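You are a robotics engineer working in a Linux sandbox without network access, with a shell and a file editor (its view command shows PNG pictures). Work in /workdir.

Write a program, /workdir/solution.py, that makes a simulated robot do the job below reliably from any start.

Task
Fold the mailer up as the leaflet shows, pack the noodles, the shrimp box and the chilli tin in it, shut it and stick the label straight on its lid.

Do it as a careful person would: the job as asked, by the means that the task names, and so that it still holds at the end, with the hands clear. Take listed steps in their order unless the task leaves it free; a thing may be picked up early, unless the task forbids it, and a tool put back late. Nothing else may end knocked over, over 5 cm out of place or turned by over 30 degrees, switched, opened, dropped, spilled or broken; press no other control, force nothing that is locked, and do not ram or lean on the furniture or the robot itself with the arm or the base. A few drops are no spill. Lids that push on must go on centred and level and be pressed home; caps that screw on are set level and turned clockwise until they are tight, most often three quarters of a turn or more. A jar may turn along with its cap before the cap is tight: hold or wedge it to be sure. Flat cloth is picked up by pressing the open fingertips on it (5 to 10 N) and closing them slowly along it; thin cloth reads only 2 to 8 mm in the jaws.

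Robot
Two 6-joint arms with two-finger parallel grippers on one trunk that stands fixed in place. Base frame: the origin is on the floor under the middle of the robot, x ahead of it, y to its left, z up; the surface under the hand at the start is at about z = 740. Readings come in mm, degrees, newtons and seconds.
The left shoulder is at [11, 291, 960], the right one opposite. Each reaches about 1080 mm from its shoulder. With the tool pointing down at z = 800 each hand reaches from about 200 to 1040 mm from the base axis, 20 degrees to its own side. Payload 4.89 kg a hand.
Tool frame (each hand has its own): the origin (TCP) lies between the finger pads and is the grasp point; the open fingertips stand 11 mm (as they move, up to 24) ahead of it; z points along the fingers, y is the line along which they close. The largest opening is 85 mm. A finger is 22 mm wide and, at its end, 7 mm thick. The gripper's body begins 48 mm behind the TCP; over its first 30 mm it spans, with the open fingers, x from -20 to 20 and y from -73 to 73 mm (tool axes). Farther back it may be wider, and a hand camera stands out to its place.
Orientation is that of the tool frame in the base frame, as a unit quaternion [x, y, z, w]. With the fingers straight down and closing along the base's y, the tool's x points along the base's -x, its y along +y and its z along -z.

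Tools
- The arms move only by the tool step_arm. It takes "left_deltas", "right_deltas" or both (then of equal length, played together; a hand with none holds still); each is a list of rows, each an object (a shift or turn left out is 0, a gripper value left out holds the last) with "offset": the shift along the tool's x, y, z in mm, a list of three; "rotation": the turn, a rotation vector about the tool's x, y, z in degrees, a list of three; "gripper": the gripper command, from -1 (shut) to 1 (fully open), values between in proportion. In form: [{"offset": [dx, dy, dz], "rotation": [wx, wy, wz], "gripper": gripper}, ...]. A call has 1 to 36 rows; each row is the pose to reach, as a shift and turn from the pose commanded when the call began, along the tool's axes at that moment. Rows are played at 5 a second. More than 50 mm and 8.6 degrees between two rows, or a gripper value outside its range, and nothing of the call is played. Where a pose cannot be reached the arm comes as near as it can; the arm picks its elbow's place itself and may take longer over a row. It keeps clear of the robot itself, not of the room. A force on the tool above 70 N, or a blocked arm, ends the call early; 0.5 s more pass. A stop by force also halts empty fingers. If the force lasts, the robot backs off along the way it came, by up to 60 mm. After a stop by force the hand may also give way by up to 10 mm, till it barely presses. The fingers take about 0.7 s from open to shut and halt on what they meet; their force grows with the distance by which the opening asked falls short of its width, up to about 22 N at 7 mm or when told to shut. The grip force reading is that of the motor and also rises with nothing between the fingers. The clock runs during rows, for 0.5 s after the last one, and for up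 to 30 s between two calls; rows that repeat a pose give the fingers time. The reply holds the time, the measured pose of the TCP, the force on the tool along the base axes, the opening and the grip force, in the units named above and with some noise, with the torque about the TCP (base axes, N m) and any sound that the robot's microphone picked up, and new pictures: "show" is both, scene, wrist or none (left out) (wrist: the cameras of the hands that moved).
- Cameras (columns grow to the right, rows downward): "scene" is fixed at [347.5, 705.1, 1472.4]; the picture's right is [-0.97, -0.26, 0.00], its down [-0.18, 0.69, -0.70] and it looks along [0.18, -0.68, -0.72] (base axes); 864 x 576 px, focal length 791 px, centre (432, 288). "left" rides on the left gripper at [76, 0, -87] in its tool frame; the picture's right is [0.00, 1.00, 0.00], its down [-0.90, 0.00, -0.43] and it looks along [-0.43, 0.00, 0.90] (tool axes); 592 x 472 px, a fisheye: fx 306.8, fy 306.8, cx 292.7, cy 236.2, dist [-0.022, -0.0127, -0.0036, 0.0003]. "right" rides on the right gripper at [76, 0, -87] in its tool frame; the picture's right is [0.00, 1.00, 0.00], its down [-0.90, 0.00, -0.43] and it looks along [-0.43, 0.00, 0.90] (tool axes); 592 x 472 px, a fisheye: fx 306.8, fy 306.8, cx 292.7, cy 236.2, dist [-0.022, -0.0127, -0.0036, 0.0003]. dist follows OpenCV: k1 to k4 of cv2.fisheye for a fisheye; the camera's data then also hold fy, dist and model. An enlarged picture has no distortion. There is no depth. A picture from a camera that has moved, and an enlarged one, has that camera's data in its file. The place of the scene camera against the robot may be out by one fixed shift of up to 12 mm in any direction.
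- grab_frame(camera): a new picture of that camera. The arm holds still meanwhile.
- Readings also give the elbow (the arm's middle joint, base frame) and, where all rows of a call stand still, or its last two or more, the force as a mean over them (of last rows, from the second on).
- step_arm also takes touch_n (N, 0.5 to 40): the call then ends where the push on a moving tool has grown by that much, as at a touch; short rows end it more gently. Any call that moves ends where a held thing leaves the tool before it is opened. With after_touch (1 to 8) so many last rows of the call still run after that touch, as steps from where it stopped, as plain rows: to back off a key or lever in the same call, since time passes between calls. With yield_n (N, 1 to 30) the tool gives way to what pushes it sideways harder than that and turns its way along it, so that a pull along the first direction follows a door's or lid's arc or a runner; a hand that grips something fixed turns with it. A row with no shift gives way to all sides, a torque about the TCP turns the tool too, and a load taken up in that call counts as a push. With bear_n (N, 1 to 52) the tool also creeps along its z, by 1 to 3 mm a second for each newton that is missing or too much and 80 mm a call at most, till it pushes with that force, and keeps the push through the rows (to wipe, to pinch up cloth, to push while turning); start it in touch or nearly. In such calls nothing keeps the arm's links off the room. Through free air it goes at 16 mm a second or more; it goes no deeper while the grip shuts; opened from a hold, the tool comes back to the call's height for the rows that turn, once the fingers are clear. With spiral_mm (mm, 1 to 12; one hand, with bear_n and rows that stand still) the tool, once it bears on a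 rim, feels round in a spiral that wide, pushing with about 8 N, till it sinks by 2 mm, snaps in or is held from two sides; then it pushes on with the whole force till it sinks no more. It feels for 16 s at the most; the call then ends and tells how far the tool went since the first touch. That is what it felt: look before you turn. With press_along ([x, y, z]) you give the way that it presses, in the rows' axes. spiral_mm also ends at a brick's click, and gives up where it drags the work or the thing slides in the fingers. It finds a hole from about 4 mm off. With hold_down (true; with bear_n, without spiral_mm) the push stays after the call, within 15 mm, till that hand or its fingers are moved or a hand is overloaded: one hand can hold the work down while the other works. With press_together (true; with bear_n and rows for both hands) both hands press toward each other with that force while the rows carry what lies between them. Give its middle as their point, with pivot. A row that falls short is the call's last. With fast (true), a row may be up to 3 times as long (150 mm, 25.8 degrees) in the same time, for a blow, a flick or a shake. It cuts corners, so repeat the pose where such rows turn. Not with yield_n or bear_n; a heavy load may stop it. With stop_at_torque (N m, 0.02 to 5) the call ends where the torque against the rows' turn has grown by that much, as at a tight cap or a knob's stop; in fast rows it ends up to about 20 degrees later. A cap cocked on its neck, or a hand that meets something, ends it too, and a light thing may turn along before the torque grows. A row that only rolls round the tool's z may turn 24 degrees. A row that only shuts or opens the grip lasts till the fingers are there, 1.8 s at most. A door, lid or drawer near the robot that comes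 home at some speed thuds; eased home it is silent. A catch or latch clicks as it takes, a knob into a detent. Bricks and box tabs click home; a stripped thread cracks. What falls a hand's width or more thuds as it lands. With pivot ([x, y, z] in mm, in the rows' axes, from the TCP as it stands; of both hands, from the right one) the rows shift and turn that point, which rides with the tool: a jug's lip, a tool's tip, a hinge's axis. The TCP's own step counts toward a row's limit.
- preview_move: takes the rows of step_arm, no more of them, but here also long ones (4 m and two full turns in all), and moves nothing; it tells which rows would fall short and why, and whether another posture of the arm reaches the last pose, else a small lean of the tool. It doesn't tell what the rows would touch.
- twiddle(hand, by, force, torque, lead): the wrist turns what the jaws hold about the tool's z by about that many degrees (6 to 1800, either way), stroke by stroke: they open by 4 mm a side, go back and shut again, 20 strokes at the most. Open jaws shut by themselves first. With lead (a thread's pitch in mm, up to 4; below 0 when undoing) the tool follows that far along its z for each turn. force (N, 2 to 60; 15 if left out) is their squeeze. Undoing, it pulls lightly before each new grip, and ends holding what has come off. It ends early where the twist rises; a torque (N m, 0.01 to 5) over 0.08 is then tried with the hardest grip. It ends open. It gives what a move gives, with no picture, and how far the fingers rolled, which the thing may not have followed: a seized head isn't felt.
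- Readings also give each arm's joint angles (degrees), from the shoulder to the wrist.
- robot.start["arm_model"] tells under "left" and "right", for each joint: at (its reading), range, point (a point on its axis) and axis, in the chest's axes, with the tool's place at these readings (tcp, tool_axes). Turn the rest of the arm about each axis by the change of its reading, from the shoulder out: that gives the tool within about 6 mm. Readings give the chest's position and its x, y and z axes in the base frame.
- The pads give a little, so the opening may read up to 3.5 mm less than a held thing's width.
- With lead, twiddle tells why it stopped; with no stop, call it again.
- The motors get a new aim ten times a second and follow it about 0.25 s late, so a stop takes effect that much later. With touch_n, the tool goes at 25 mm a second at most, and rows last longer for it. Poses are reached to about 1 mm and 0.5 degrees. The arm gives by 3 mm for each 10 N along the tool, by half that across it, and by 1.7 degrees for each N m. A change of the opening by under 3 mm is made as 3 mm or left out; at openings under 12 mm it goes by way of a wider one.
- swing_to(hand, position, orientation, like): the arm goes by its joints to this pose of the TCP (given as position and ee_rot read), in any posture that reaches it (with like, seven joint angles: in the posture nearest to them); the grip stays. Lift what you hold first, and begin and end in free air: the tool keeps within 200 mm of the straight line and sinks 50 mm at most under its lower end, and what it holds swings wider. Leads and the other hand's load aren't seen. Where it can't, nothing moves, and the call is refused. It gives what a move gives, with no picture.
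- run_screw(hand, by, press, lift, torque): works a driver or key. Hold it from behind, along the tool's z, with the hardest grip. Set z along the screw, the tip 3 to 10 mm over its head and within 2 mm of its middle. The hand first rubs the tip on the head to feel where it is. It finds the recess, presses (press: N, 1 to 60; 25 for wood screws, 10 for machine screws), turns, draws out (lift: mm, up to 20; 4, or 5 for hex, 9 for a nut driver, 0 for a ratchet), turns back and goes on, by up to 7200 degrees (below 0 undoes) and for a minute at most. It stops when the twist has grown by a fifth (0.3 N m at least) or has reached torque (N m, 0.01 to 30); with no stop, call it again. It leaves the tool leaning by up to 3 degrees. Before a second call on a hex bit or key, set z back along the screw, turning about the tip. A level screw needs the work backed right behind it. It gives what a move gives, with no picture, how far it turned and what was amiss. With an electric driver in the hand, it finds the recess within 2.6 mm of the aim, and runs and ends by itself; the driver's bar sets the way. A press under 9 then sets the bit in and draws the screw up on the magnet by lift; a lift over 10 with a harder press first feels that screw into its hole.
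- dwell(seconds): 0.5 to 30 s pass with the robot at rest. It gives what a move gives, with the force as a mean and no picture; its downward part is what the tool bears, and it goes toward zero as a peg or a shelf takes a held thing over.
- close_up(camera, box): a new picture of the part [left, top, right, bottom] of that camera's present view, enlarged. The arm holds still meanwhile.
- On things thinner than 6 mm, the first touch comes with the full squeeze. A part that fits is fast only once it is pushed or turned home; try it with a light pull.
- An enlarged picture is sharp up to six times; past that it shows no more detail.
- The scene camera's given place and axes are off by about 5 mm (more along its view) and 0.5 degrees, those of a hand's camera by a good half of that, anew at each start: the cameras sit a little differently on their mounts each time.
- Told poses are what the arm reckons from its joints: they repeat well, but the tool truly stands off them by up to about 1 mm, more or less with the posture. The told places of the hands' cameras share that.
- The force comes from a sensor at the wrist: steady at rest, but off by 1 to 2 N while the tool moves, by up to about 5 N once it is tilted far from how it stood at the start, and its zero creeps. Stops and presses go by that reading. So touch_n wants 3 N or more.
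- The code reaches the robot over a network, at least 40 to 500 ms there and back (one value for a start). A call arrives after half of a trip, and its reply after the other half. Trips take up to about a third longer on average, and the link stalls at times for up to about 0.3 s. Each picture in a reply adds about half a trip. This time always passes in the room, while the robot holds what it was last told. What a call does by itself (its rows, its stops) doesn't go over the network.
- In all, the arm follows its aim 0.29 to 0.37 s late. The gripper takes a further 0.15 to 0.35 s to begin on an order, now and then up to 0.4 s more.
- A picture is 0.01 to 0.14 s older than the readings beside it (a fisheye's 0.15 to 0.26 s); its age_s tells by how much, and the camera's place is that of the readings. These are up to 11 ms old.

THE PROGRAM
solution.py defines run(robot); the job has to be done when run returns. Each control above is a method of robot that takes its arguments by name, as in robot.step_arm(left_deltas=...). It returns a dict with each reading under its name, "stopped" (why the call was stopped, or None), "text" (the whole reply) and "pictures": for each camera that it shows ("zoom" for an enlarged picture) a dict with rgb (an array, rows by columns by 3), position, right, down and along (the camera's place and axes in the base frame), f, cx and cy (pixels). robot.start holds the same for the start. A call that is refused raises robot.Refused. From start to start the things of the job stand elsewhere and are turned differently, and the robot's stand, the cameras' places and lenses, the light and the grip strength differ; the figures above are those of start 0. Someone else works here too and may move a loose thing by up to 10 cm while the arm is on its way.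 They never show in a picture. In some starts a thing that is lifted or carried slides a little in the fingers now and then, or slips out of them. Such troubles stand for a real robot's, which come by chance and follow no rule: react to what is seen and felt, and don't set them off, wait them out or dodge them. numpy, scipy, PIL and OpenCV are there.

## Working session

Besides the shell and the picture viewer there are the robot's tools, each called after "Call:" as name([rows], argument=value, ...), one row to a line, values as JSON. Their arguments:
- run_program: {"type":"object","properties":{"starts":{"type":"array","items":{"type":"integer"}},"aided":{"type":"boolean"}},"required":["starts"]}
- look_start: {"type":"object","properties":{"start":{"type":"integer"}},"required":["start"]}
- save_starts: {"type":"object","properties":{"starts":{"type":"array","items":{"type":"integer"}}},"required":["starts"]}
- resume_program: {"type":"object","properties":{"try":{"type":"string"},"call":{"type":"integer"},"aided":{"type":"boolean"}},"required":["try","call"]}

Start 0 reads:
t: 0.0
left_position: [656.6, 52.1, 979.1]
left_ee_rot: [0.0, 1.0, 0.0, 0.0]
left_contact_force: [0.0, 0.0, 0.0]
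left_torque: [0.0, 0.0, 0.0]
left_grip_width: 85.2
left_grasp_force: 0.2
left_joint angles: [20.6, 29.8, 0.0, 76.2, 106.0, 90.0, 20.6]
left_elbow: [255.0, 339.0, 1329.1]
right_position: [604.6, -399.3, 1021.9]
right_ee_rot: [-0.001, 1.0, 0.0, 0.0]
right_contact_force: [0.0, 0.0, 0.0]
right_torque: [0.0, 0.0, 0.0]
right_grip_width: 85.2
right_grasp_force: 0.1
right_joint angles: [-12.1, 7.3, 0.0, 100.2, 107.5, 90.0, -12.1]
right_elbow: [113.9, -423.9, 1382.1]
chest position: [0.0, 0.1, 960.0]
chest axes: [[1.0, 0.0, 0.0], [0.0, 1.0, 0.0], [0.0, 0.0, 1.0]]
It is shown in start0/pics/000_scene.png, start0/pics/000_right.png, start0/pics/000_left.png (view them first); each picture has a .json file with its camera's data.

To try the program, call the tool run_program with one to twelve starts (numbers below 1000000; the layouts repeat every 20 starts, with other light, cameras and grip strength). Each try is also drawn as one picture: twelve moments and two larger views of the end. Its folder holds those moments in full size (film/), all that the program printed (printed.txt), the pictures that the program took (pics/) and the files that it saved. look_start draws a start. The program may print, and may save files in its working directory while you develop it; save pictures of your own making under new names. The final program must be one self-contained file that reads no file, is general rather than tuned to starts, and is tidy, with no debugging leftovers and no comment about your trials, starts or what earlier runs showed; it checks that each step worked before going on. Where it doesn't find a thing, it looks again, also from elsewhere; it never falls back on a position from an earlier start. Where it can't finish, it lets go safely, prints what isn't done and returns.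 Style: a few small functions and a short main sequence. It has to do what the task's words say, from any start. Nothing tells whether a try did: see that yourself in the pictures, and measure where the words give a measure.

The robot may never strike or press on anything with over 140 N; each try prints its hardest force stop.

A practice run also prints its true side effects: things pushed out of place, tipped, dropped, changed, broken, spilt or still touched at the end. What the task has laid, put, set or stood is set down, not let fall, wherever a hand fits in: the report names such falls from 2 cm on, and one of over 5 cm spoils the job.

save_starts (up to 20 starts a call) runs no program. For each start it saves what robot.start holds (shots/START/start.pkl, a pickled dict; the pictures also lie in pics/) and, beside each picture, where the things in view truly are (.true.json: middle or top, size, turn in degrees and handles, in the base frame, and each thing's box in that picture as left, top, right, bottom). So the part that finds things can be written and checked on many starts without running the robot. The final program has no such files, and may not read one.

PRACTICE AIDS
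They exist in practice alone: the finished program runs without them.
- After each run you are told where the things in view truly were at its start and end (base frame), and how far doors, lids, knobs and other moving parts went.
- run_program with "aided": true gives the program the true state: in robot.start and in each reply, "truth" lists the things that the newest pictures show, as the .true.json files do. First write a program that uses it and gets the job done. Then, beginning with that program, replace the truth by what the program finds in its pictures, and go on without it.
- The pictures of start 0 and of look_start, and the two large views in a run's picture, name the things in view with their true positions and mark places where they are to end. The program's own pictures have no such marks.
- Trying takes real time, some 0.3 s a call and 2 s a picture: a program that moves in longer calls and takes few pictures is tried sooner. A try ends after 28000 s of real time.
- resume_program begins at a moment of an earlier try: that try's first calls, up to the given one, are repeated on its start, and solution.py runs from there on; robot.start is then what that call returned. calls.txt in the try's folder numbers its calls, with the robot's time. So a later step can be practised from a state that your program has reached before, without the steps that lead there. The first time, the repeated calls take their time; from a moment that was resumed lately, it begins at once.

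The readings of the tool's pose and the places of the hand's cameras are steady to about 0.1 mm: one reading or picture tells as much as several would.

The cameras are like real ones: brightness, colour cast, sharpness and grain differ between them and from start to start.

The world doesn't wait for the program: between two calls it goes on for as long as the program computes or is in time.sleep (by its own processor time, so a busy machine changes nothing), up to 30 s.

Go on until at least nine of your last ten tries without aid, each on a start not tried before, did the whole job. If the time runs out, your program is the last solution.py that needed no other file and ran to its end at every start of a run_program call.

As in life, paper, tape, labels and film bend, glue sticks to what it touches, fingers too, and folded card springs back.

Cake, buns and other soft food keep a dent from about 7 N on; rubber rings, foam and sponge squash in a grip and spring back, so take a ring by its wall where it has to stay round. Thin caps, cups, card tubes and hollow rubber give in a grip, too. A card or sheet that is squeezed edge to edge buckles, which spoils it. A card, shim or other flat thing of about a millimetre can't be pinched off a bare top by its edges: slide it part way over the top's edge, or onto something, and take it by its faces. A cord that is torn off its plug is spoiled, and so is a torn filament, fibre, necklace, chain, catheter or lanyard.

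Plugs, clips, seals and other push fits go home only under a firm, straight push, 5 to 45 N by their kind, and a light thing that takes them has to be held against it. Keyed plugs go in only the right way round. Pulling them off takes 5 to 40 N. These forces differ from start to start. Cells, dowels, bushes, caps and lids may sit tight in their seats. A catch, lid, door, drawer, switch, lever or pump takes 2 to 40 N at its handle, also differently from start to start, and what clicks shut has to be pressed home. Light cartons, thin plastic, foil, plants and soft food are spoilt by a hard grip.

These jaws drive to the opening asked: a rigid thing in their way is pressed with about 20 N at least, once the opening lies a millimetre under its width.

```bash
cd /workdir; ls -laR . | head -50; cat start0/pics/*.json; nproc; free -g; python3 -c "import cv2, numpy, scipy; print(cv2.__version__, numpy.__version__, scipy.__version__)"
```

```text
.:
total 16
drwxr-xr-x  4 agent agent 4096 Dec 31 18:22 .
drwxr-xr-x 22 root  root  4096 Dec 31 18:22 ..
drwxr-xr-x  2 agent agent 4096 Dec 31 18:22 pics
drwxr-xr-x  3 agent agent 4096 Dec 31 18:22 start0

./pics:
total 8
drwxr-xr-x 2 agent agent 4096 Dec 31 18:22 .
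drwxr-xr-x 4 agent agent 4096 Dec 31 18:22 ..

./start0:
total 12
drwxr-xr-x 3 agent agent 4096 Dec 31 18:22 .
drwxr-xr-x 4 agent agent 4096 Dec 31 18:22 ..
drwxr-xr-x 2 agent agent 4096 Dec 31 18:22 pics

./start0/pics:
total 1516
drwxr-xr-x 2 agent agent   4096 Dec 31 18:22 .
drwxr-xr-x 3 agent agent   4096 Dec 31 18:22 ..
-rw-r--r-- 1 agent agent    270 Jan  1  1970 000_left.json
-rw-r--r-- 1 agent agent 356047 Jan  1  1970 000_left.png
-rw-r--r-- 1 agent agent    269 Jan  1  1970 000_right.json
-rw-r--r-- 1 agent agent 367833 Jan  1  1970 000_right.png
-rw-r--r-- 1 agent agent    196 Jan  1  1970 000_scene.json
-rw-r--r-- 1 agent agent 806062 Jan  1  1970 000_scene.png
{"position": [580.3, 52.1, 1066.0], "right": [0.001, 1.0, -0.0003], "down": [0.9024, -0.0008, 0.4307], "along": [0.4307, -0.0007, -0.9024], "f": 306.8, "cx": 292.7, "cy": 236.2, "fy": 306.8, "dist": [-0.022, -0.0127, -0.0036, 0.0003], "model": "fisheye", "age_s": 0.187}{"position": [527.9, -399.8, 1108.4], "right": [-0.0, 1.0, -0.001], "down": [0.9023, 0.0005, 0.4311], "along": [0.4311, -0.0009, -0.9023], "f": 306.8, "cx": 292.7, "cy": 236.2, "fy": 306.8, "dist": [-0.022, -0.0127, -0.0036, 0.0003], "model": "fisheye", "age_s": 0.228}{"position": [347.5, 705.1, 1472.4], "right": [-0.9669, -0.2552, 0.0], "down": [-0.1827, 0.692, -0.6984], "along": [0.1783, -0.6753, -0.7157], "f": 791.3, "cx": 432.0, "cy": 288.0, "age_s": 0.095}2
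               total        used        free      shared  buff/cache   available
Mem:               3           0           3           0           0           3
Swap:              0           0           0
4.12.0 2.3.5 1.16.1
```

View /workdir/start0/pics/000_scene.png

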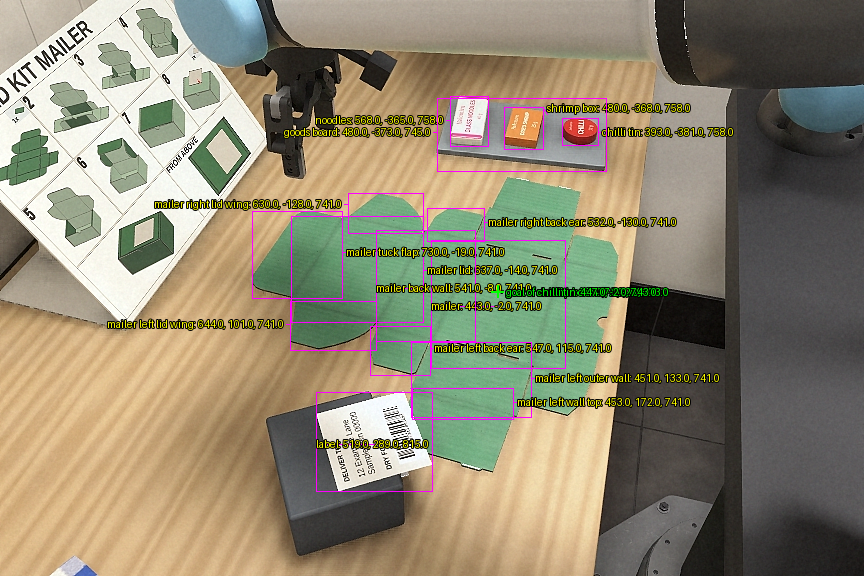

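View /workdir/start0/pics/000_left.png

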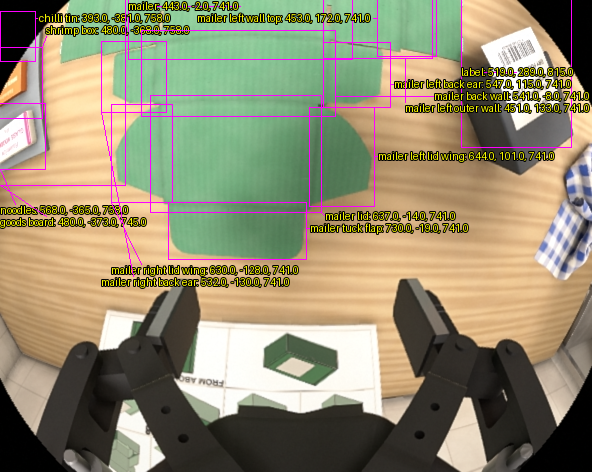

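View /workdir/start0/pics/000_right.png

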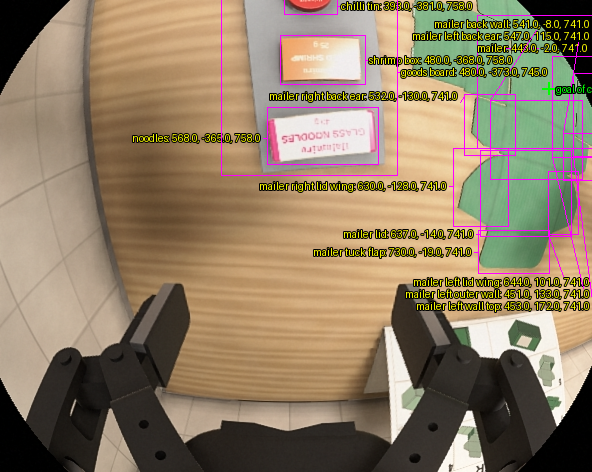

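Call:
save_starts(starts=[0,1,2,3,4,5,6,7,8,9,10,11,12,13,14,15,16,17,18,19])

```text
shots/0: start.pkl, pics/000_scene.true.json, pics/000_right.true.json, pics/000_left.true.json
shots/1: start.pkl, pics/000_scene.true.json, pics/000_right.true.json, pics/000_left.true.json
shots/2: start.pkl, pics/000_scene.true.json, pics/000_right.true.json, pics/000_left.true.json
shots/3: start.pkl, pics/000_scene.true.json, pics/000_right.true.json, pics/000_left.true.json
shots/4: start.pkl, pics/000_scene.true.json, pics/000_right.true.json, pics/000_left.true.json
shots/5: start.pkl, pics/000_scene.true.json, pics/000_right.true.json, pics/000_left.true.json
shots/6: start.pkl, pics/000_scene.true.json, pics/000_right.true.json, pics/000_left.true.json
shots/7: start.pkl, pics/000_scene.true.json, pics/000_right.true.json, pics/000_left.true.json
shots/8: start.pkl, pics/000_scene.true.json, pics/000_right.true.json, pics/000_left.true.json
shots/9: start.pkl, pics/000_scene.true.json, pics/000_right.true.json, pics/000_left.true.json
shots/10: start.pkl, pics/000_scene.true.json, pics/000_right.true.json, pics/000_left.true.json
shots/11: start.pkl, pics/000_scene.true.json, pics/000_right.true.json, pics/000_left.true.json
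shots/12: start.pkl, pics/000_scene.true.json, pics/000_right.true.json, pics/000_left.true.json
shots/13: start.pkl, pics/000_scene.true.json, pics/000_right.true.json, pics/000_left.true.json
shots/14: start.pkl, pics/000_scene.true.json, pics/000_right.true.json, pics/000_left.true.json
shots/15: start.pkl, pics/000_scene.true.json, pics/000_right.true.json, pics/000_left.true.json
shots/16: start.pkl, pics/000_scene.true.json, pics/000_right.true.json, pics/000_left.true.json
shots/17: start.pkl, pics/000_scene.true.json, pics/000_right.true.json, pics/000_left.true.json
shots/18: start.pkl, pics/000_scene.true.json, pics/000_right.true.json, pics/000_left.true.json
shots/19: start.pkl, pics/000_scene.true.json, pics/000_right.true.json, pics/000_left.true.json
```

```bash
cd /workdir; ls -R shots/0; cat shots/0/pics/000_scene.true.json; echo; python3 -c "
import pickle
s=pickle.load(open('shots/0/start.pkl','rb'))
for k,v in s.items():
    if k=='pictures': print({c:{kk:(vv.shape if kk=='rgb' else vv) for kk,vv in p.items()} for c,p in v.items()})
    else: print(k,repr(v))
"
```

```text
shots/0:
pics
start.pkl

shots/0/pics:
000_left.json
000_left.png
000_left.true.json
000_right.json
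000_right.png
000_right.true.json
000_scene.json
000_scene.png
000_scene.true.json
{"time_s": 0.0, "things": [{"name": "mailer", "centre": [443.0, -2.0, 741.0], "size": [196.0, 123.0, 3.0], "yaw": -93.0, "tilt": 0, "foot_top_z": [740.0, 743.0], "box": [431, 240, 565, 368]}, {"name": "noodles", "centre": [568.0, -365.0, 758.0], "size": [120.0, 50.0, 17.0], "yaw": -83.0, "tilt": 0, "foot_top_z": [750.0, 767.0], "box": [450, 96, 488, 146]}, {"name": "mailer inside", "top": [447.0, -2.0, 743.0], "size": [152.0, 96.0], "yaw": -93.0}, {"name": "shrimp box", "centre": [480.0, -368.0, 758.0], "size": [85.0, 50.0, 16.0], "yaw": -88.0, "tilt": 0, "foot_top_z": [750.0, 766.0], "box": [504, 107, 543, 149]}, {"name": "chilli tin", "centre": [393.0, -381.0, 758.0], "size": [54.0, 54.0, 16.0], "yaw": -85.0, "tilt": 0, "foot_top_z": [750.0, 766.0], "box": [562, 118, 598, 145]}, {"name": "label", "centre": [519.0, 289.0, 815.0], "size": [92.0, 92.0, 0.0], "yaw": -57.0, "tilt": 0, "foot_top_z": [814.0, 816.0], "box": [316, 392, 432, 491]}, {"name": "mailer left lid wing", "centre": [644.0, 101.0, 741.0], "handles": [[657.0, 128.0, 741.0]], "moves": "turns", "axis": [1.0, -0.06, 0.0], "pivot": [641.0, 73.0, 741.0], "now": 0.0, "shut_open": [90.0, 0.0], "box": [290, 301, 376, 350]}, {"name": "mailer lid", "centre": [637.0, -14.0, 741.0], "moves": "turns", "axis": [-0.06, -1.0, 0.0], "pivot": [577.0, -10.0, 741.0], "now": -0.0, "shut_open": [90.0, 0.0], "box": [291, 216, 423, 322]}, {"name": "mailer tuck flap", "centre": [730.0, -19.0, 741.0], "handles": [[755.0, -21.0, 741.0]], "moves": "turns", "axis": [-0.06, -1.0, 0.0], "pivot": [697.0, -17.0, 741.0], "now": -0.0, "shut_open": [90.0, 0.0], "box": [252, 211, 342, 298]}, {"name": "mailer left back ear", "centre": [547.0, 115.0, 741.0], "handles":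 [[544.0, 137.0, 741.0]], "moves": "turns", "axis": [1.0, -0.06, 0.0], "pivot": [547.0, 87.0, 741.0], "now": 0.0, "shut_open": [90.0, 0.0], "box": [370, 326, 430, 375]}, {"name": "mailer back wall", "centre": [541.0, -8.0, 741.0], "moves": "turns", "axis": [-0.06, -1.0, 0.0], "pivot": [504.0, -6.0, 741.0], "now": -0.0, "shut_open": [90.0, 0.0], "box": [376, 230, 475, 341]}, {"name": "mailer right lid wing", "centre": [630.0, -128.0, 741.0], "handles": [[641.0, -157.0, 741.0]], "moves": "turns", "axis": [-1.0, 0.06, 0.0], "pivot": [630.0, -100.0, 741.0], "now": 0.0, "shut_open": [90.0, 0.0], "box": [348, 193, 423, 233]}, {"name": "goods board", "centre": [480.0, -373.0, 745.0], "size": [150.0, 260.0, 10.0], "yaw": -85.0, "tilt": 0, "foot_top_z": [740.0, 750.0], "box": [437, 98, 606, 171]}, {"name": "mailer right back ear", "centre": [532.0, -130.0, 741.0], "handles": [[527.0, -152.0, 741.0]], "moves": "turns", "axis": [-1.0, 0.06, 0.0], "pivot": [536.0, -103.0, 741.0], "now": 0.0, "shut_open": [90.0, 0.0], "box": [427, 208, 484, 241]}, {"name": "mailer left outer wall", "centre": [451.0, 133.0, 741.0], "moves": "turns", "axis": [1.0, -0.06, 0.0], "pivot": [449.0, 96.0, 741.0], "now": 0.0, "shut_open": [90.0, 0.0], "box": [411, 342, 531, 417]}, {"name": "mailer left wall top", "centre": [453.0, 172.0, 741.0], "moves": "turns", "axis": [1.0, -0.06, 0.0], "pivot": [453.0, 169.0, 741.0], "now": 0.0, "shut_open": [90.0, 0.0], "box": [412, 388, 513, 419]}]}
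stopped None
text 't: 0.0\nleft_position: [656.6, 52.1, 979.1]\nleft_ee_rot: [0.0, 1.0, 0.0, 0.0]\nleft_contact_force: [0.0, 0.0, 0.0]\nleft_torque: [0.0, 0.0, 0.0]\nleft_grip_width: 85.2\nleft_grasp_force: 0.2\nleft_joint angles: [20.6, 29.8, 0.0, 76.2, 106.0, 90.0, 20.6]\nleft_elbow: [255.0, 339.0, 1329.1]\nright_position: [604.6, -399.3, 1021.9]\nright_ee_rot: [-0.001, 1.0, 0.0, 0.0]\nright_contact_force: [0.0, 0.0, 0.0]\nright_torque: [0.0, 0.0, 0.0]\nright_grip_width: 85.2\nright_grasp_force: 0.1\nright_joint angles: [-12.1, 7.3, 0.0, 100.2, 107.5, 90.0, -12.1]\nright_elbow: [113.9, -423.9, 1382.1]\nchest position: [0.0, 0.1, 960.0]\nchest axes: [[1.0, 0.0, 0.0], [0.0, 1.0, 0.0], [0.0, 0.0, 1.0]]'
t 0.0
left_position [656.6, 52.1, 979.1]
left_ee_rot [0.0, 1.0, 0.0, 0.0]
left_contact_force [0.0, 0.0, 0.0]
left_torque [0.0, 0.0, 0.0]
left_grip_width 85.2
left_grasp_force 0.2
left_joint angles [20.6, 29.8, 0.0, 76.2, 106.0, 90.0, 20.6]
left_elbow [255.0, 339.0, 1329.1]
right_position [604.6, -399.3, 1021.9]
right_ee_rot [-0.001, 1.0, 0.0, 0.0]
right_contact_force [0.0, 0.0, 0.0]
right_torque [0.0, 0.0, 0.0]
right_grip_width 85.2
right_grasp_force 0.1
right_joint angles [-12.1, 7.3, 0.0, 100.2, 107.5, 90.0, -12.1]
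right_elbow [113.9, -423.9, 1382.1]
chest position [0.0, 0.1, 960.0]
chest axes [[1.0, 0.0, 0.0], [0.0, 1.0, 0.0], [0.0, 0.0, 1.0]]
{'scene': {'position': array([ 347.5,  705.1, 1472.4]), 'right': array([-0.9669, -0.2552,  0.    ]), 'down': array([-0.1827,  0.692 , -0.6984]), 'along': array([ 0.1783, -0.6753, -0.7157]), 'f': 791.3, 'cx': 432.0, 'cy': 288.0, 'age_s': 0.095, 'rgb': (576, 864, 3)}, 'right': {'position': array([ 527.9, -399.8, 1108.4]), 'right': array([-0.   ,  1.   , -0.001]), 'down': array([9.023e-01, 5.000e-04, 4.311e-01]), 'along': array([ 4.311e-01, -9.000e-04, -9.023e-01]), 'f': 306.8, 'cx': 292.7, 'cy': 236.2, 'fy': 306.8, 'dist': array([-0.022 , -0.0127, -0.0036,  0.0003]), 'model': 'fisheye', 'age_s': 0.228, 'rgb': (472, 592, 3)}, 'left': {'position': array([ 580.3,   52.1, 1066. ]), 'right': array([ 1.e-03,  1.e+00, -3.e-04]), 'down': array([ 9.024e-01, -8.000e-04,  4.307e-01]), 'along': array([ 4.307e-01, -7.000e-04, -9.024e-01]), 'f': 306.8, 'cx': 292.7, 'cy': 236.2, 'fy': 306.8, 'dist': array([-0.022 , -0.0127, -0.0036,  0.0003]), 'model': 'fisheye', 'age_s': 0.187, 'rgb': (472, 592, 3)}}
arm_model {'left': {'at': [20.63, 29.78, 0.0, 76.17, 105.96, 90.01, 20.64], 'range': [[-170.0, 170.0], [-95.0, 112.0], [0.0, 0.0], [2.0, 164.0], [-66.0, 273.0], [-170.0, 170.0], [-175.0, 175.0]], 'point': [[60.0, 420.0, 0.0], [11.4, 290.8, 0.0], [11.4, 290.8, 0.0], [255.1, 339.1, 368.9], [607.8, 206.3, 261.1], [563.1, 87.4, 261.1], [656.7, 52.2, 161.1]], 'axis': [[0.0, 0.0, -1.0], [0.3523, 0.9359, 0.0], [0.0, 0.0, 0.0], [0.3523, 0.9359, 0.0], [-0.3523, -0.9359, 0.0], [0.9359, -0.3523, 0.0001], [-0.0002, 0.0, 1.0]], 'slides': [False, False, False, False, False, False, False], 'tcp': [656.7, 52.2, 19.1], 'tool_axes': [[-1.0, -0.0001, -0.0002], [-0.0001, 1.0, 0.0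], [0.0002, 0.0, -1.0]]}, 'right': {'at': [-12.07, 7.32, 0.0, 100.16, 107.51, 90.02, -12.14], 'range': [[-170.0, 170.0], [-95.0, 112.0], [0.0, 0.0], [2.0, 164.0], [-66.0, 273.0], [-170.0, 170.0], [-175.0, 175.0]], 'point': [[60.0, -420.0, 0.0], [88.9, -285.1, 0.0], [88.9, -285.1, 0.0], [114.4, -424.5, 421.5], [480.1, -502.6, 303.8], [506.6, -378.5, 303.8], [604.5, -399.4, 203.9]], 'axis': [[0.0, 0.0, 1.0], [0.2091, 0.9779, 0.0], [0.0, 0.0, 0.0], [0.2091, 0.9779, 0.0], [-0.2091, -0.9779, 0.0], [-0.9779, 0.2091, -0.0006], [0.0005, -0.0004, -1.0]], 'slides': [False, False, False, False, False, False, False], 'tcp': [604.5, -399.5, 61.8], 'tool_axes': [[-1.0, -0.0012, -0.0005], [-0.0012, 1.0, -0.0004], [0.0005, -0.0004, -1.0]]}}
```

```bash
cd /workdir; mkdir -p tmp; python3 -c "
import cv2, numpy as np
for g in range(2):
  ims=[cv2.resize(cv2.imread(f'shots/{i}/pics/000_scene.png'),(576,384),interpolation=cv2.INTER_AREA) for i in range(g*10,g*10+10)]+[np.zeros((384,576,3),np.uint8)]*2
  cv2.imwrite(f'tmp/sc{g}.png',np.vstack([np.hstack(ims[r*3:r*3+3]) for r in range(4)]))
"
python3 -c "
import json,pickle
for i in range(20):
    T={}
    for c in ['scene','left','right']:
        for t in json.load(open(f'shots/{i}/pics/000_{c}.true.json'))['things']: T[t['name']]=t
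    s=pickle.load(open(f'shots/{i}/start.pkl','rb'))
    print(i, s['left_position'], s['right_position'], s['chest position'], s['pictures']['scene']['position'])
    for n,t in T.items():
        if 'moves' not in t: print('    ',n,t.get('centre',t.get('top')),t['size'],t['yaw'])
"
```

```text
0 [656.6, 52.1, 979.1] [604.6, -399.3, 1021.9] [0.0, 0.1, 960.0] [ 347.5  705.1 1472.4]
     mailer [443.0, -2.0, 741.0] [196.0, 123.0, 3.0] -93.0
     noodles [568.0, -365.0, 758.0] [120.0, 50.0, 17.0] -83.0
     mailer inside [447.0, -2.0, 743.0] [152.0, 96.0] -93.0
     shrimp box [480.0, -368.0, 758.0] [85.0, 50.0, 16.0] -88.0
     chilli tin [393.0, -381.0, 758.0] [54.0, 54.0, 16.0] -85.0
     label [519.0, 289.0, 815.0] [92.0, 92.0, 0.0] -57.0
     goods board [480.0, -373.0, 745.0] [150.0, 260.0, 10.0] -85.0
1 [563.3, 194.6, 1046.9] [693.9, -402.4, 1021.9] [-0.2, 0.0, 960.2] [ 261.7 -444.4 1658.5]
     mailer [505.0, 11.0, 741.0] [196.0, 123.0, 3.0] -70.0
     noodles [692.0, -310.0, 758.0] [120.0, 50.0, 17.0] -64.0
     mailer inside [509.0, 13.0, 743.0] [152.0, 96.0] -70.0
     shrimp box [610.0, -341.0, 758.0] [85.0, 50.0, 16.0] -69.0
     chilli tin [532.0, -382.0, 758.0] [54.0, 54.0, 16.0] -66.0
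     label [640.0, 369.0, 815.0] [92.0, 92.0, 0.0] -105.0
     goods board [612.0, -346.0, 745.0] [150.0, 260.0, 10.0] -66.0
     label feeder [676.0, 359.0, 777.0] [120.0, 118.0, 75.0] -105.0
2 [545.1, 129.1, 1081.1] [667.0, -317.1, 1028.0] [-0.1, -0.0, 960.0] [ 186.7  812.1 1930.7]
     mailer [464.0, 38.0, 741.0] [196.0, 123.0, 3.0] -69.0
     noodles [641.0, -308.0, 758.0] [120.0, 50.0, 17.0] -67.0
     mailer inside [468.0, 39.0, 743.0] [152.0, 96.0] -69.0
     shrimp box [557.0, -335.0, 758.0] [85.0, 50.0, 16.0] -72.0
     chilli tin [477.0, -370.0, 758.0] [54.0, 54.0, 16.0] -69.0
     label [588.0, 420.0, 815.0] [92.0, 92.0, 0.0] -83.0
     goods board [559.0, -339.0, 745.0] [150.0, 260.0, 10.0] -69.0
3 [637.0, 128.0, 1039.1] [638.8, -446.0, 982.7] [-0.1, -0.0, 960.0] [ 256.7  716.2 1392.3]
     mailer [552.0, -32.0, 741.0] [196.0, 123.0, 3.0] -62.0
     noodles [677.0, -379.0, 758.0] [120.0, 50.0, 17.0] -87.0
     mailer inside [556.0, -30.0, 743.0] [152.0, 96.0] -62.0
     shrimp box [588.0, -375.0, 758.0] [85.0, 50.0, 16.0] -92.0
     chilli tin [501.0, -381.0, 758.0] [54.0, 54.0, 16.0] -89.0
     label [631.0, 338.0, 815.0] [92.0, 92.0, 0.0] -124.0
     goods board [589.0, -380.0, 745.0] [150.0, 260.0, 10.0] -89.0
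     label feeder [662.0, 317.0, 777.0] [120.0, 118.0, 75.0] -124.0
4 [617.2, 180.7, 1001.4] [691.6, -367.8, 1016.2] [0.1, -0.1, 960.1] [ -84.7 1767.6 2150.7]
     mailer [413.0, 53.0, 741.0] [196.0, 123.0, 3.0] -96.0
     noodles [556.0, -296.0, 758.0] [120.0, 50.0, 17.0] -94.0
     mailer inside [417.0, 53.0, 743.0] [152.0, 96.0] -96.0
     shrimp box [469.0, -282.0, 758.0] [85.0, 50.0, 16.0] -99.0
     chilli tin [381.0, -277.0, 758.0] [54.0, 54.0, 16.0] -96.0
     label [548.0, 434.0, 815.0] [92.0, 92.0, 0.0] -58.0
     label feeder [580.0, 454.0, 777.0] [120.0, 118.0, 75.0] -58.0
     goods board [468.0, -287.0, 745.0] [150.0, 260.0, 10.0] -96.0
5 [633.7, 174.6, 1043.5] [703.7, -397.6, 978.4] [0.1, 0.1, 960.1] [ 278.9  -51.3 1842.3]
     mailer [508.0, 64.0, 741.0] [196.0, 123.0, 3.0] -127.0
     noodles [591.0, -301.0, 758.0] [120.0, 50.0, 17.0] -89.0
     mailer inside [511.0, 61.0, 743.0] [152.0, 96.0] -127.0
     shrimp box [503.0, -295.0, 758.0] [85.0, 50.0, 16.0] -94.0
     chilli tin [415.0, -299.0, 758.0] [54.0, 54.0, 16.0] -91.0
     label [571.0, 423.0, 815.0] [92.0, 92.0, 0.0] -106.0
     goods board [503.0, -300.0, 745.0] [150.0, 260.0, 10.0] -91.0
     label feeder [607.0, 413.0, 777.0] [120.0, 118.0, 75.0] -106.0
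6 [534.9, 167.6, 1063.2] [609.8, -331.3, 1036.0] [-0.2, -0.1, 959.9] [ 120.5  669.6 1449.3]
     mailer [609.0, 79.0, 741.0] [196.0, 123.0, 3.0] -61.0
     noodles [643.0, -324.0, 758.0] [120.0, 50.0, 17.0] -80.0
     mailer inside [612.0, 81.0, 743.0] [152.0, 96.0] -61.0
     shrimp box [555.0, -331.0, 758.0] [85.0, 50.0, 16.0] -85.0
     chilli tin [469.0, -349.0, 758.0] [54.0, 54.0, 16.0] -82.0
     label [587.0, 400.0, 815.0] [92.0, 92.0, 0.0] -109.0
     goods board [556.0, -336.0, 745.0] [150.0, 260.0, 10.0] -82.0
     label feeder [622.0, 389.0, 777.0] [120.0, 118.0, 75.0] -109.0
7 [593.5, 132.9, 1044.7] [538.3, -321.6, 1025.2] [-0.1, -0.0, 960.0] [  75.8  971.4 1650.7]
     mailer [502.0, 59.0, 741.0] [196.0, 123.0, 3.0] -68.0
     noodles [682.0, -315.0, 758.0] [120.0, 50.0, 17.0] -79.0
     mailer inside [506.0, 60.0, 743.0] [152.0, 96.0] -68.0
     shrimp box [594.0, -323.0, 758.0] [85.0, 50.0, 16.0] -84.0
     chilli tin [508.0, -342.0, 758.0] [54.0, 54.0, 16.0] -81.0
     label [620.0, 395.0, 815.0] [92.0, 92.0, 0.0] -96.0
     goods board [595.0, -328.0, 745.0] [150.0, 260.0, 10.0] -81.0
8 [544.6, 134.0, 1024.7] [560.2, -283.0, 1076.6] [0.1, -0.0, 960.3] [ 136.6 -367.2 1691.7]
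     mailer [440.0, 51.0, 741.0] [196.0, 123.0, 3.0] -116.0
     noodles [556.0, -299.0, 758.0] [120.0, 50.0, 17.0] -93.0
     mailer inside [444.0, 49.0, 743.0] [152.0, 96.0] -116.0
     shrimp box [469.0, -287.0, 758.0] [85.0, 50.0, 16.0] -98.0
     chilli tin [381.0, -285.0, 758.0] [54.0, 54.0, 16.0] -95.0
     label [532.0, 468.0, 815.0] [92.0, 92.0, 0.0] -91.0
     goods board [468.0, -292.0, 745.0] [150.0, 260.0, 10.0] -95.0
9 [560.6, 9.4, 1080.1] [486.3, -342.2, 1017.2] [-0.1, -0.1, 960.0] [ 358.5  659.5 1452.3]
     mailer [489.0, -84.0, 741.0] [196.0, 123.0, 3.0] -78.0
     noodles [708.0, -412.0, 758.0] [120.0, 50.0, 17.0] -77.0
     mailer inside [493.0, -83.0, 743.0] [152.0, 96.0] -78.0
     shrimp box [620.0, -424.0, 758.0] [85.0, 50.0, 16.0] -82.0
     chilli tin [535.0, -446.0, 758.0] [54.0, 54.0, 16.0] -79.0
     label [582.0, 297.0, 815.0] [92.0, 92.0, 0.0] -73.0
     goods board [621.0, -429.0, 745.0] [150.0, 260.0, 10.0] -79.0
10 [620.9, 105.6, 980.8] [575.3, -360.6, 1052.2] [0.1, -0.2, 959.9] [ 226.1 1188.9 2079.4]
     mailer [409.0, 30.0, 741.0] [196.0, 123.0, 3.0] -105.0
     noodles [581.0, -333.0, 758.0] [120.0, 50.0, 17.0] -75.0
     mailer inside [413.0, 29.0, 743.0] [152.0, 96.0] -105.0
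     shrimp box [494.0, -348.0, 758.0] [85.0, 50.0, 16.0] -80.0
     chilli tin [410.0, -373.0, 758.0] [54.0, 54.0, 16.0] -77.0
     label [517.0, 367.0, 815.0] [92.0, 92.0, 0.0] -121.0
     goods board [495.0, -353.0, 745.0] [150.0, 260.0, 10.0] -77.0
     label feeder [549.0, 347.0, 777.0] [120.0, 118.0, 75.0] -121.0
11 [552.1, 224.7, 992.3] [695.3, -303.3, 1007.9] [-0.0, 0.0, 959.9] [ 589.1  930.1 1421.5]
     mailer [585.0, 96.0, 741.0] [196.0, 123.0, 3.0] -91.0
     noodles [747.0, -294.0, 758.0] [120.0, 50.0, 17.0] -85.0
     mailer inside [589.0, 96.0, 743.0] [152.0, 96.0] -91.0
     shrimp box [659.0, -294.0, 758.0] [85.0, 50.0, 16.0] -90.0
     chilli tin [572.0, -304.0, 758.0] [54.0, 54.0, 16.0] -87.0
     label [664.0, 494.0, 815.0] [92.0, 92.0, 0.0] -110.0
     goods board [659.0, -299.0, 745.0] [150.0, 260.0, 10.0] -87.0
12 [543.5, 135.7, 1036.6] [587.9, -353.4, 1069.2] [-0.0, -0.1, 960.1] [ 120.3 -483.4 1972.2]
     mailer [568.0, 31.0, 741.0] [196.0, 123.0, 3.0] -65.0
     noodles [752.0, -364.0, 758.0] [120.0, 50.0, 17.0] -97.0
     mailer inside [571.0, 33.0, 743.0] [152.0, 96.0] -65.0
     shrimp box [666.0, -345.0, 758.0] [85.0, 50.0, 16.0] -102.0
     chilli tin [579.0, -336.0, 758.0] [54.0, 54.0, 16.0] -99.0
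     label [636.0, 401.0, 815.0] [92.0, 92.0, 0.0] -71.0
     goods board [666.0, -350.0, 745.0] [150.0, 260.0, 10.0] -99.0
13 [641.1, 86.0, 1008.2] [508.6, -459.6, 990.2] [-0.1, 0.2, 960.0] [ 572.5 -344.  1849.7]
     mailer [614.0, -86.0, 741.0] [196.0, 123.0, 3.0] -103.0
     noodles [747.0, -368.0, 758.0] [120.0, 50.0, 17.0] -65.0
     mailer inside [618.0, -86.0, 743.0] [152.0, 96.0] -103.0
     shrimp box [664.0, -398.0, 758.0] [85.0, 50.0, 16.0] -70.0
     chilli tin [586.0, -438.0, 758.0] [54.0, 54.0, 16.0] -67.0
     label [725.0, 303.0, 815.0] [92.0, 92.0, 0.0] -94.0
     goods board [666.0, -403.0, 745.0] [150.0, 260.0, 10.0] -67.0
14 [545.8, 131.7, 1051.1] [670.1, -392.6, 978.6] [0.1, 0.1, 960.1] [ 219.6  785.2 1431.2]
     mailer [453.0, 35.0, 741.0] [196.0, 123.0, 3.0] -79.0
     noodles [645.0, -292.0, 758.0] [120.0, 50.0, 17.0] -87.0
     mailer inside [457.0, 36.0, 743.0] [152.0, 96.0] -79.0
     shrimp box [557.0, -290.0, 758.0] [85.0, 50.0, 16.0] -92.0
     chilli tin [469.0, -297.0, 758.0] [54.0, 54.0, 16.0] -89.0
     label [548.0, 468.0, 815.0] [92.0, 92.0, 0.0] -103.0
     goods board [557.0, -295.0, 745.0] [150.0, 260.0, 10.0] -89.0
15 [666.8, 232.5, 982.8] [527.5, -189.5, 1064.3] [0.1, 0.0, 960.2] [  59.3  755.8 1421.1]
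     mailer [442.0, 99.0, 741.0] [196.0, 123.0, 3.0] -79.0
     noodles [648.0, -266.0, 758.0] [120.0, 50.0, 17.0] -86.0
     mailer inside [446.0, 100.0, 743.0] [152.0, 96.0] -79.0
     shrimp box [560.0, -265.0, 758.0] [85.0, 50.0, 16.0] -91.0
     chilli tin [473.0, -273.0, 758.0] [54.0, 54.0, 16.0] -88.0
     label [586.0, 450.0, 815.0] [92.0, 92.0, 0.0] -78.0
     label feeder [622.0, 457.0, 777.0] [120.0, 118.0, 75.0] -78.0
     goods board [561.0, -270.0, 745.0] [150.0, 260.0, 10.0] -88.0
16 [563.0, 210.6, 1053.8] [564.5, -225.1, 1050.7] [0.1, 0.1, 960.0] [  93.   867.6 1855.7]
     mailer [559.0, 68.0, 741.0] [196.0, 123.0, 3.0] -120.0
     noodles [642.0, -281.0, 758.0] [120.0, 50.0, 17.0] -88.0
     mailer inside [562.0, 66.0, 743.0] [152.0, 96.0] -120.0
     shrimp box [554.0, -276.0, 758.0] [85.0, 50.0, 16.0] -93.0
     chilli tin [466.0, -280.0, 758.0] [54.0, 54.0, 16.0] -90.0
     label [574.0, 434.0, 815.0] [92.0, 92.0, 0.0] -97.0
     goods board [554.0, -281.0, 745.0] [150.0, 260.0, 10.0] -90.0
17 [635.2, 215.4, 1005.3] [695.5, -403.2, 1049.2] [0.1, -0.0, 960.1] [ -60.5  660.4 1402.9]
     mailer [415.0, 64.0, 741.0] [196.0, 123.0, 3.0] -91.0
     noodles [382.0, -327.0, 758.0] [120.0, 50.0, 17.0] 88.0
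     mailer inside [419.0, 64.0, 743.0] [152.0, 96.0] -91.0
     shrimp box [469.0, -339.0, 758.0] [85.0, 50.0, 16.0] 83.0
     chilli tin [558.0, -341.0, 758.0] [54.0, 54.0, 16.0] 86.0
     label [458.0, 400.0, 815.0] [92.0, 92.0, 0.0] -91.0
     label feeder [495.0, 399.0, 777.0] [120.0, 118.0, 75.0] -91.0
18 [508.3, 236.1, 1081.9] [526.7, -193.0, 1061.3] [0.0, 0.1, 959.9] [  94.5    5.7 1811.7]
     mailer [462.0, 116.0, 741.0] [196.0, 123.0, 3.0] -114.0
     noodles [560.0, -267.0, 758.0] [120.0, 50.0, 17.0] -64.0
     mailer inside [466.0, 114.0, 743.0] [152.0, 96.0] -114.0
     shrimp box [477.0, -298.0, 758.0] [85.0, 50.0, 16.0] -69.0
     chilli tin [399.0, -338.0, 758.0] [54.0, 54.0, 16.0] -66.0
     label [481.0, 462.0, 815.0] [92.0, 92.0, 0.0] -68.0
     goods board [479.0, -302.0, 745.0] [150.0, 260.0, 10.0] -66.0
19 [590.9, 280.5, 989.1] [664.3, -330.7, 1009.3] [0.2, -0.0, 960.0] [ 306.9 -382.4 1692.9]
     mailer [529.0, 116.0, 741.0] [196.0, 123.0, 3.0] -87.0
     noodles [700.0, -257.0, 758.0] [120.0, 50.0, 17.0] -72.0
     mailer inside [533.0, 117.0, 743.0] [152.0, 96.0] -87.0
     shrimp box [614.0, -277.0, 758.0] [85.0, 50.0, 16.0] -77.0
     chilli tin [531.0, -306.0, 758.0] [54.0, 54.0, 16.0] -74.0
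     label [615.0, 493.0, 815.0] [92.0, 92.0, 0.0] -111.0
     goods board [616.0, -282.0, 745.0] [150.0, 260.0, 10.0] -74.0
     label feeder [649.0, 480.0, 777.0] [120.0, 118.0, 75.0] -111.0
```

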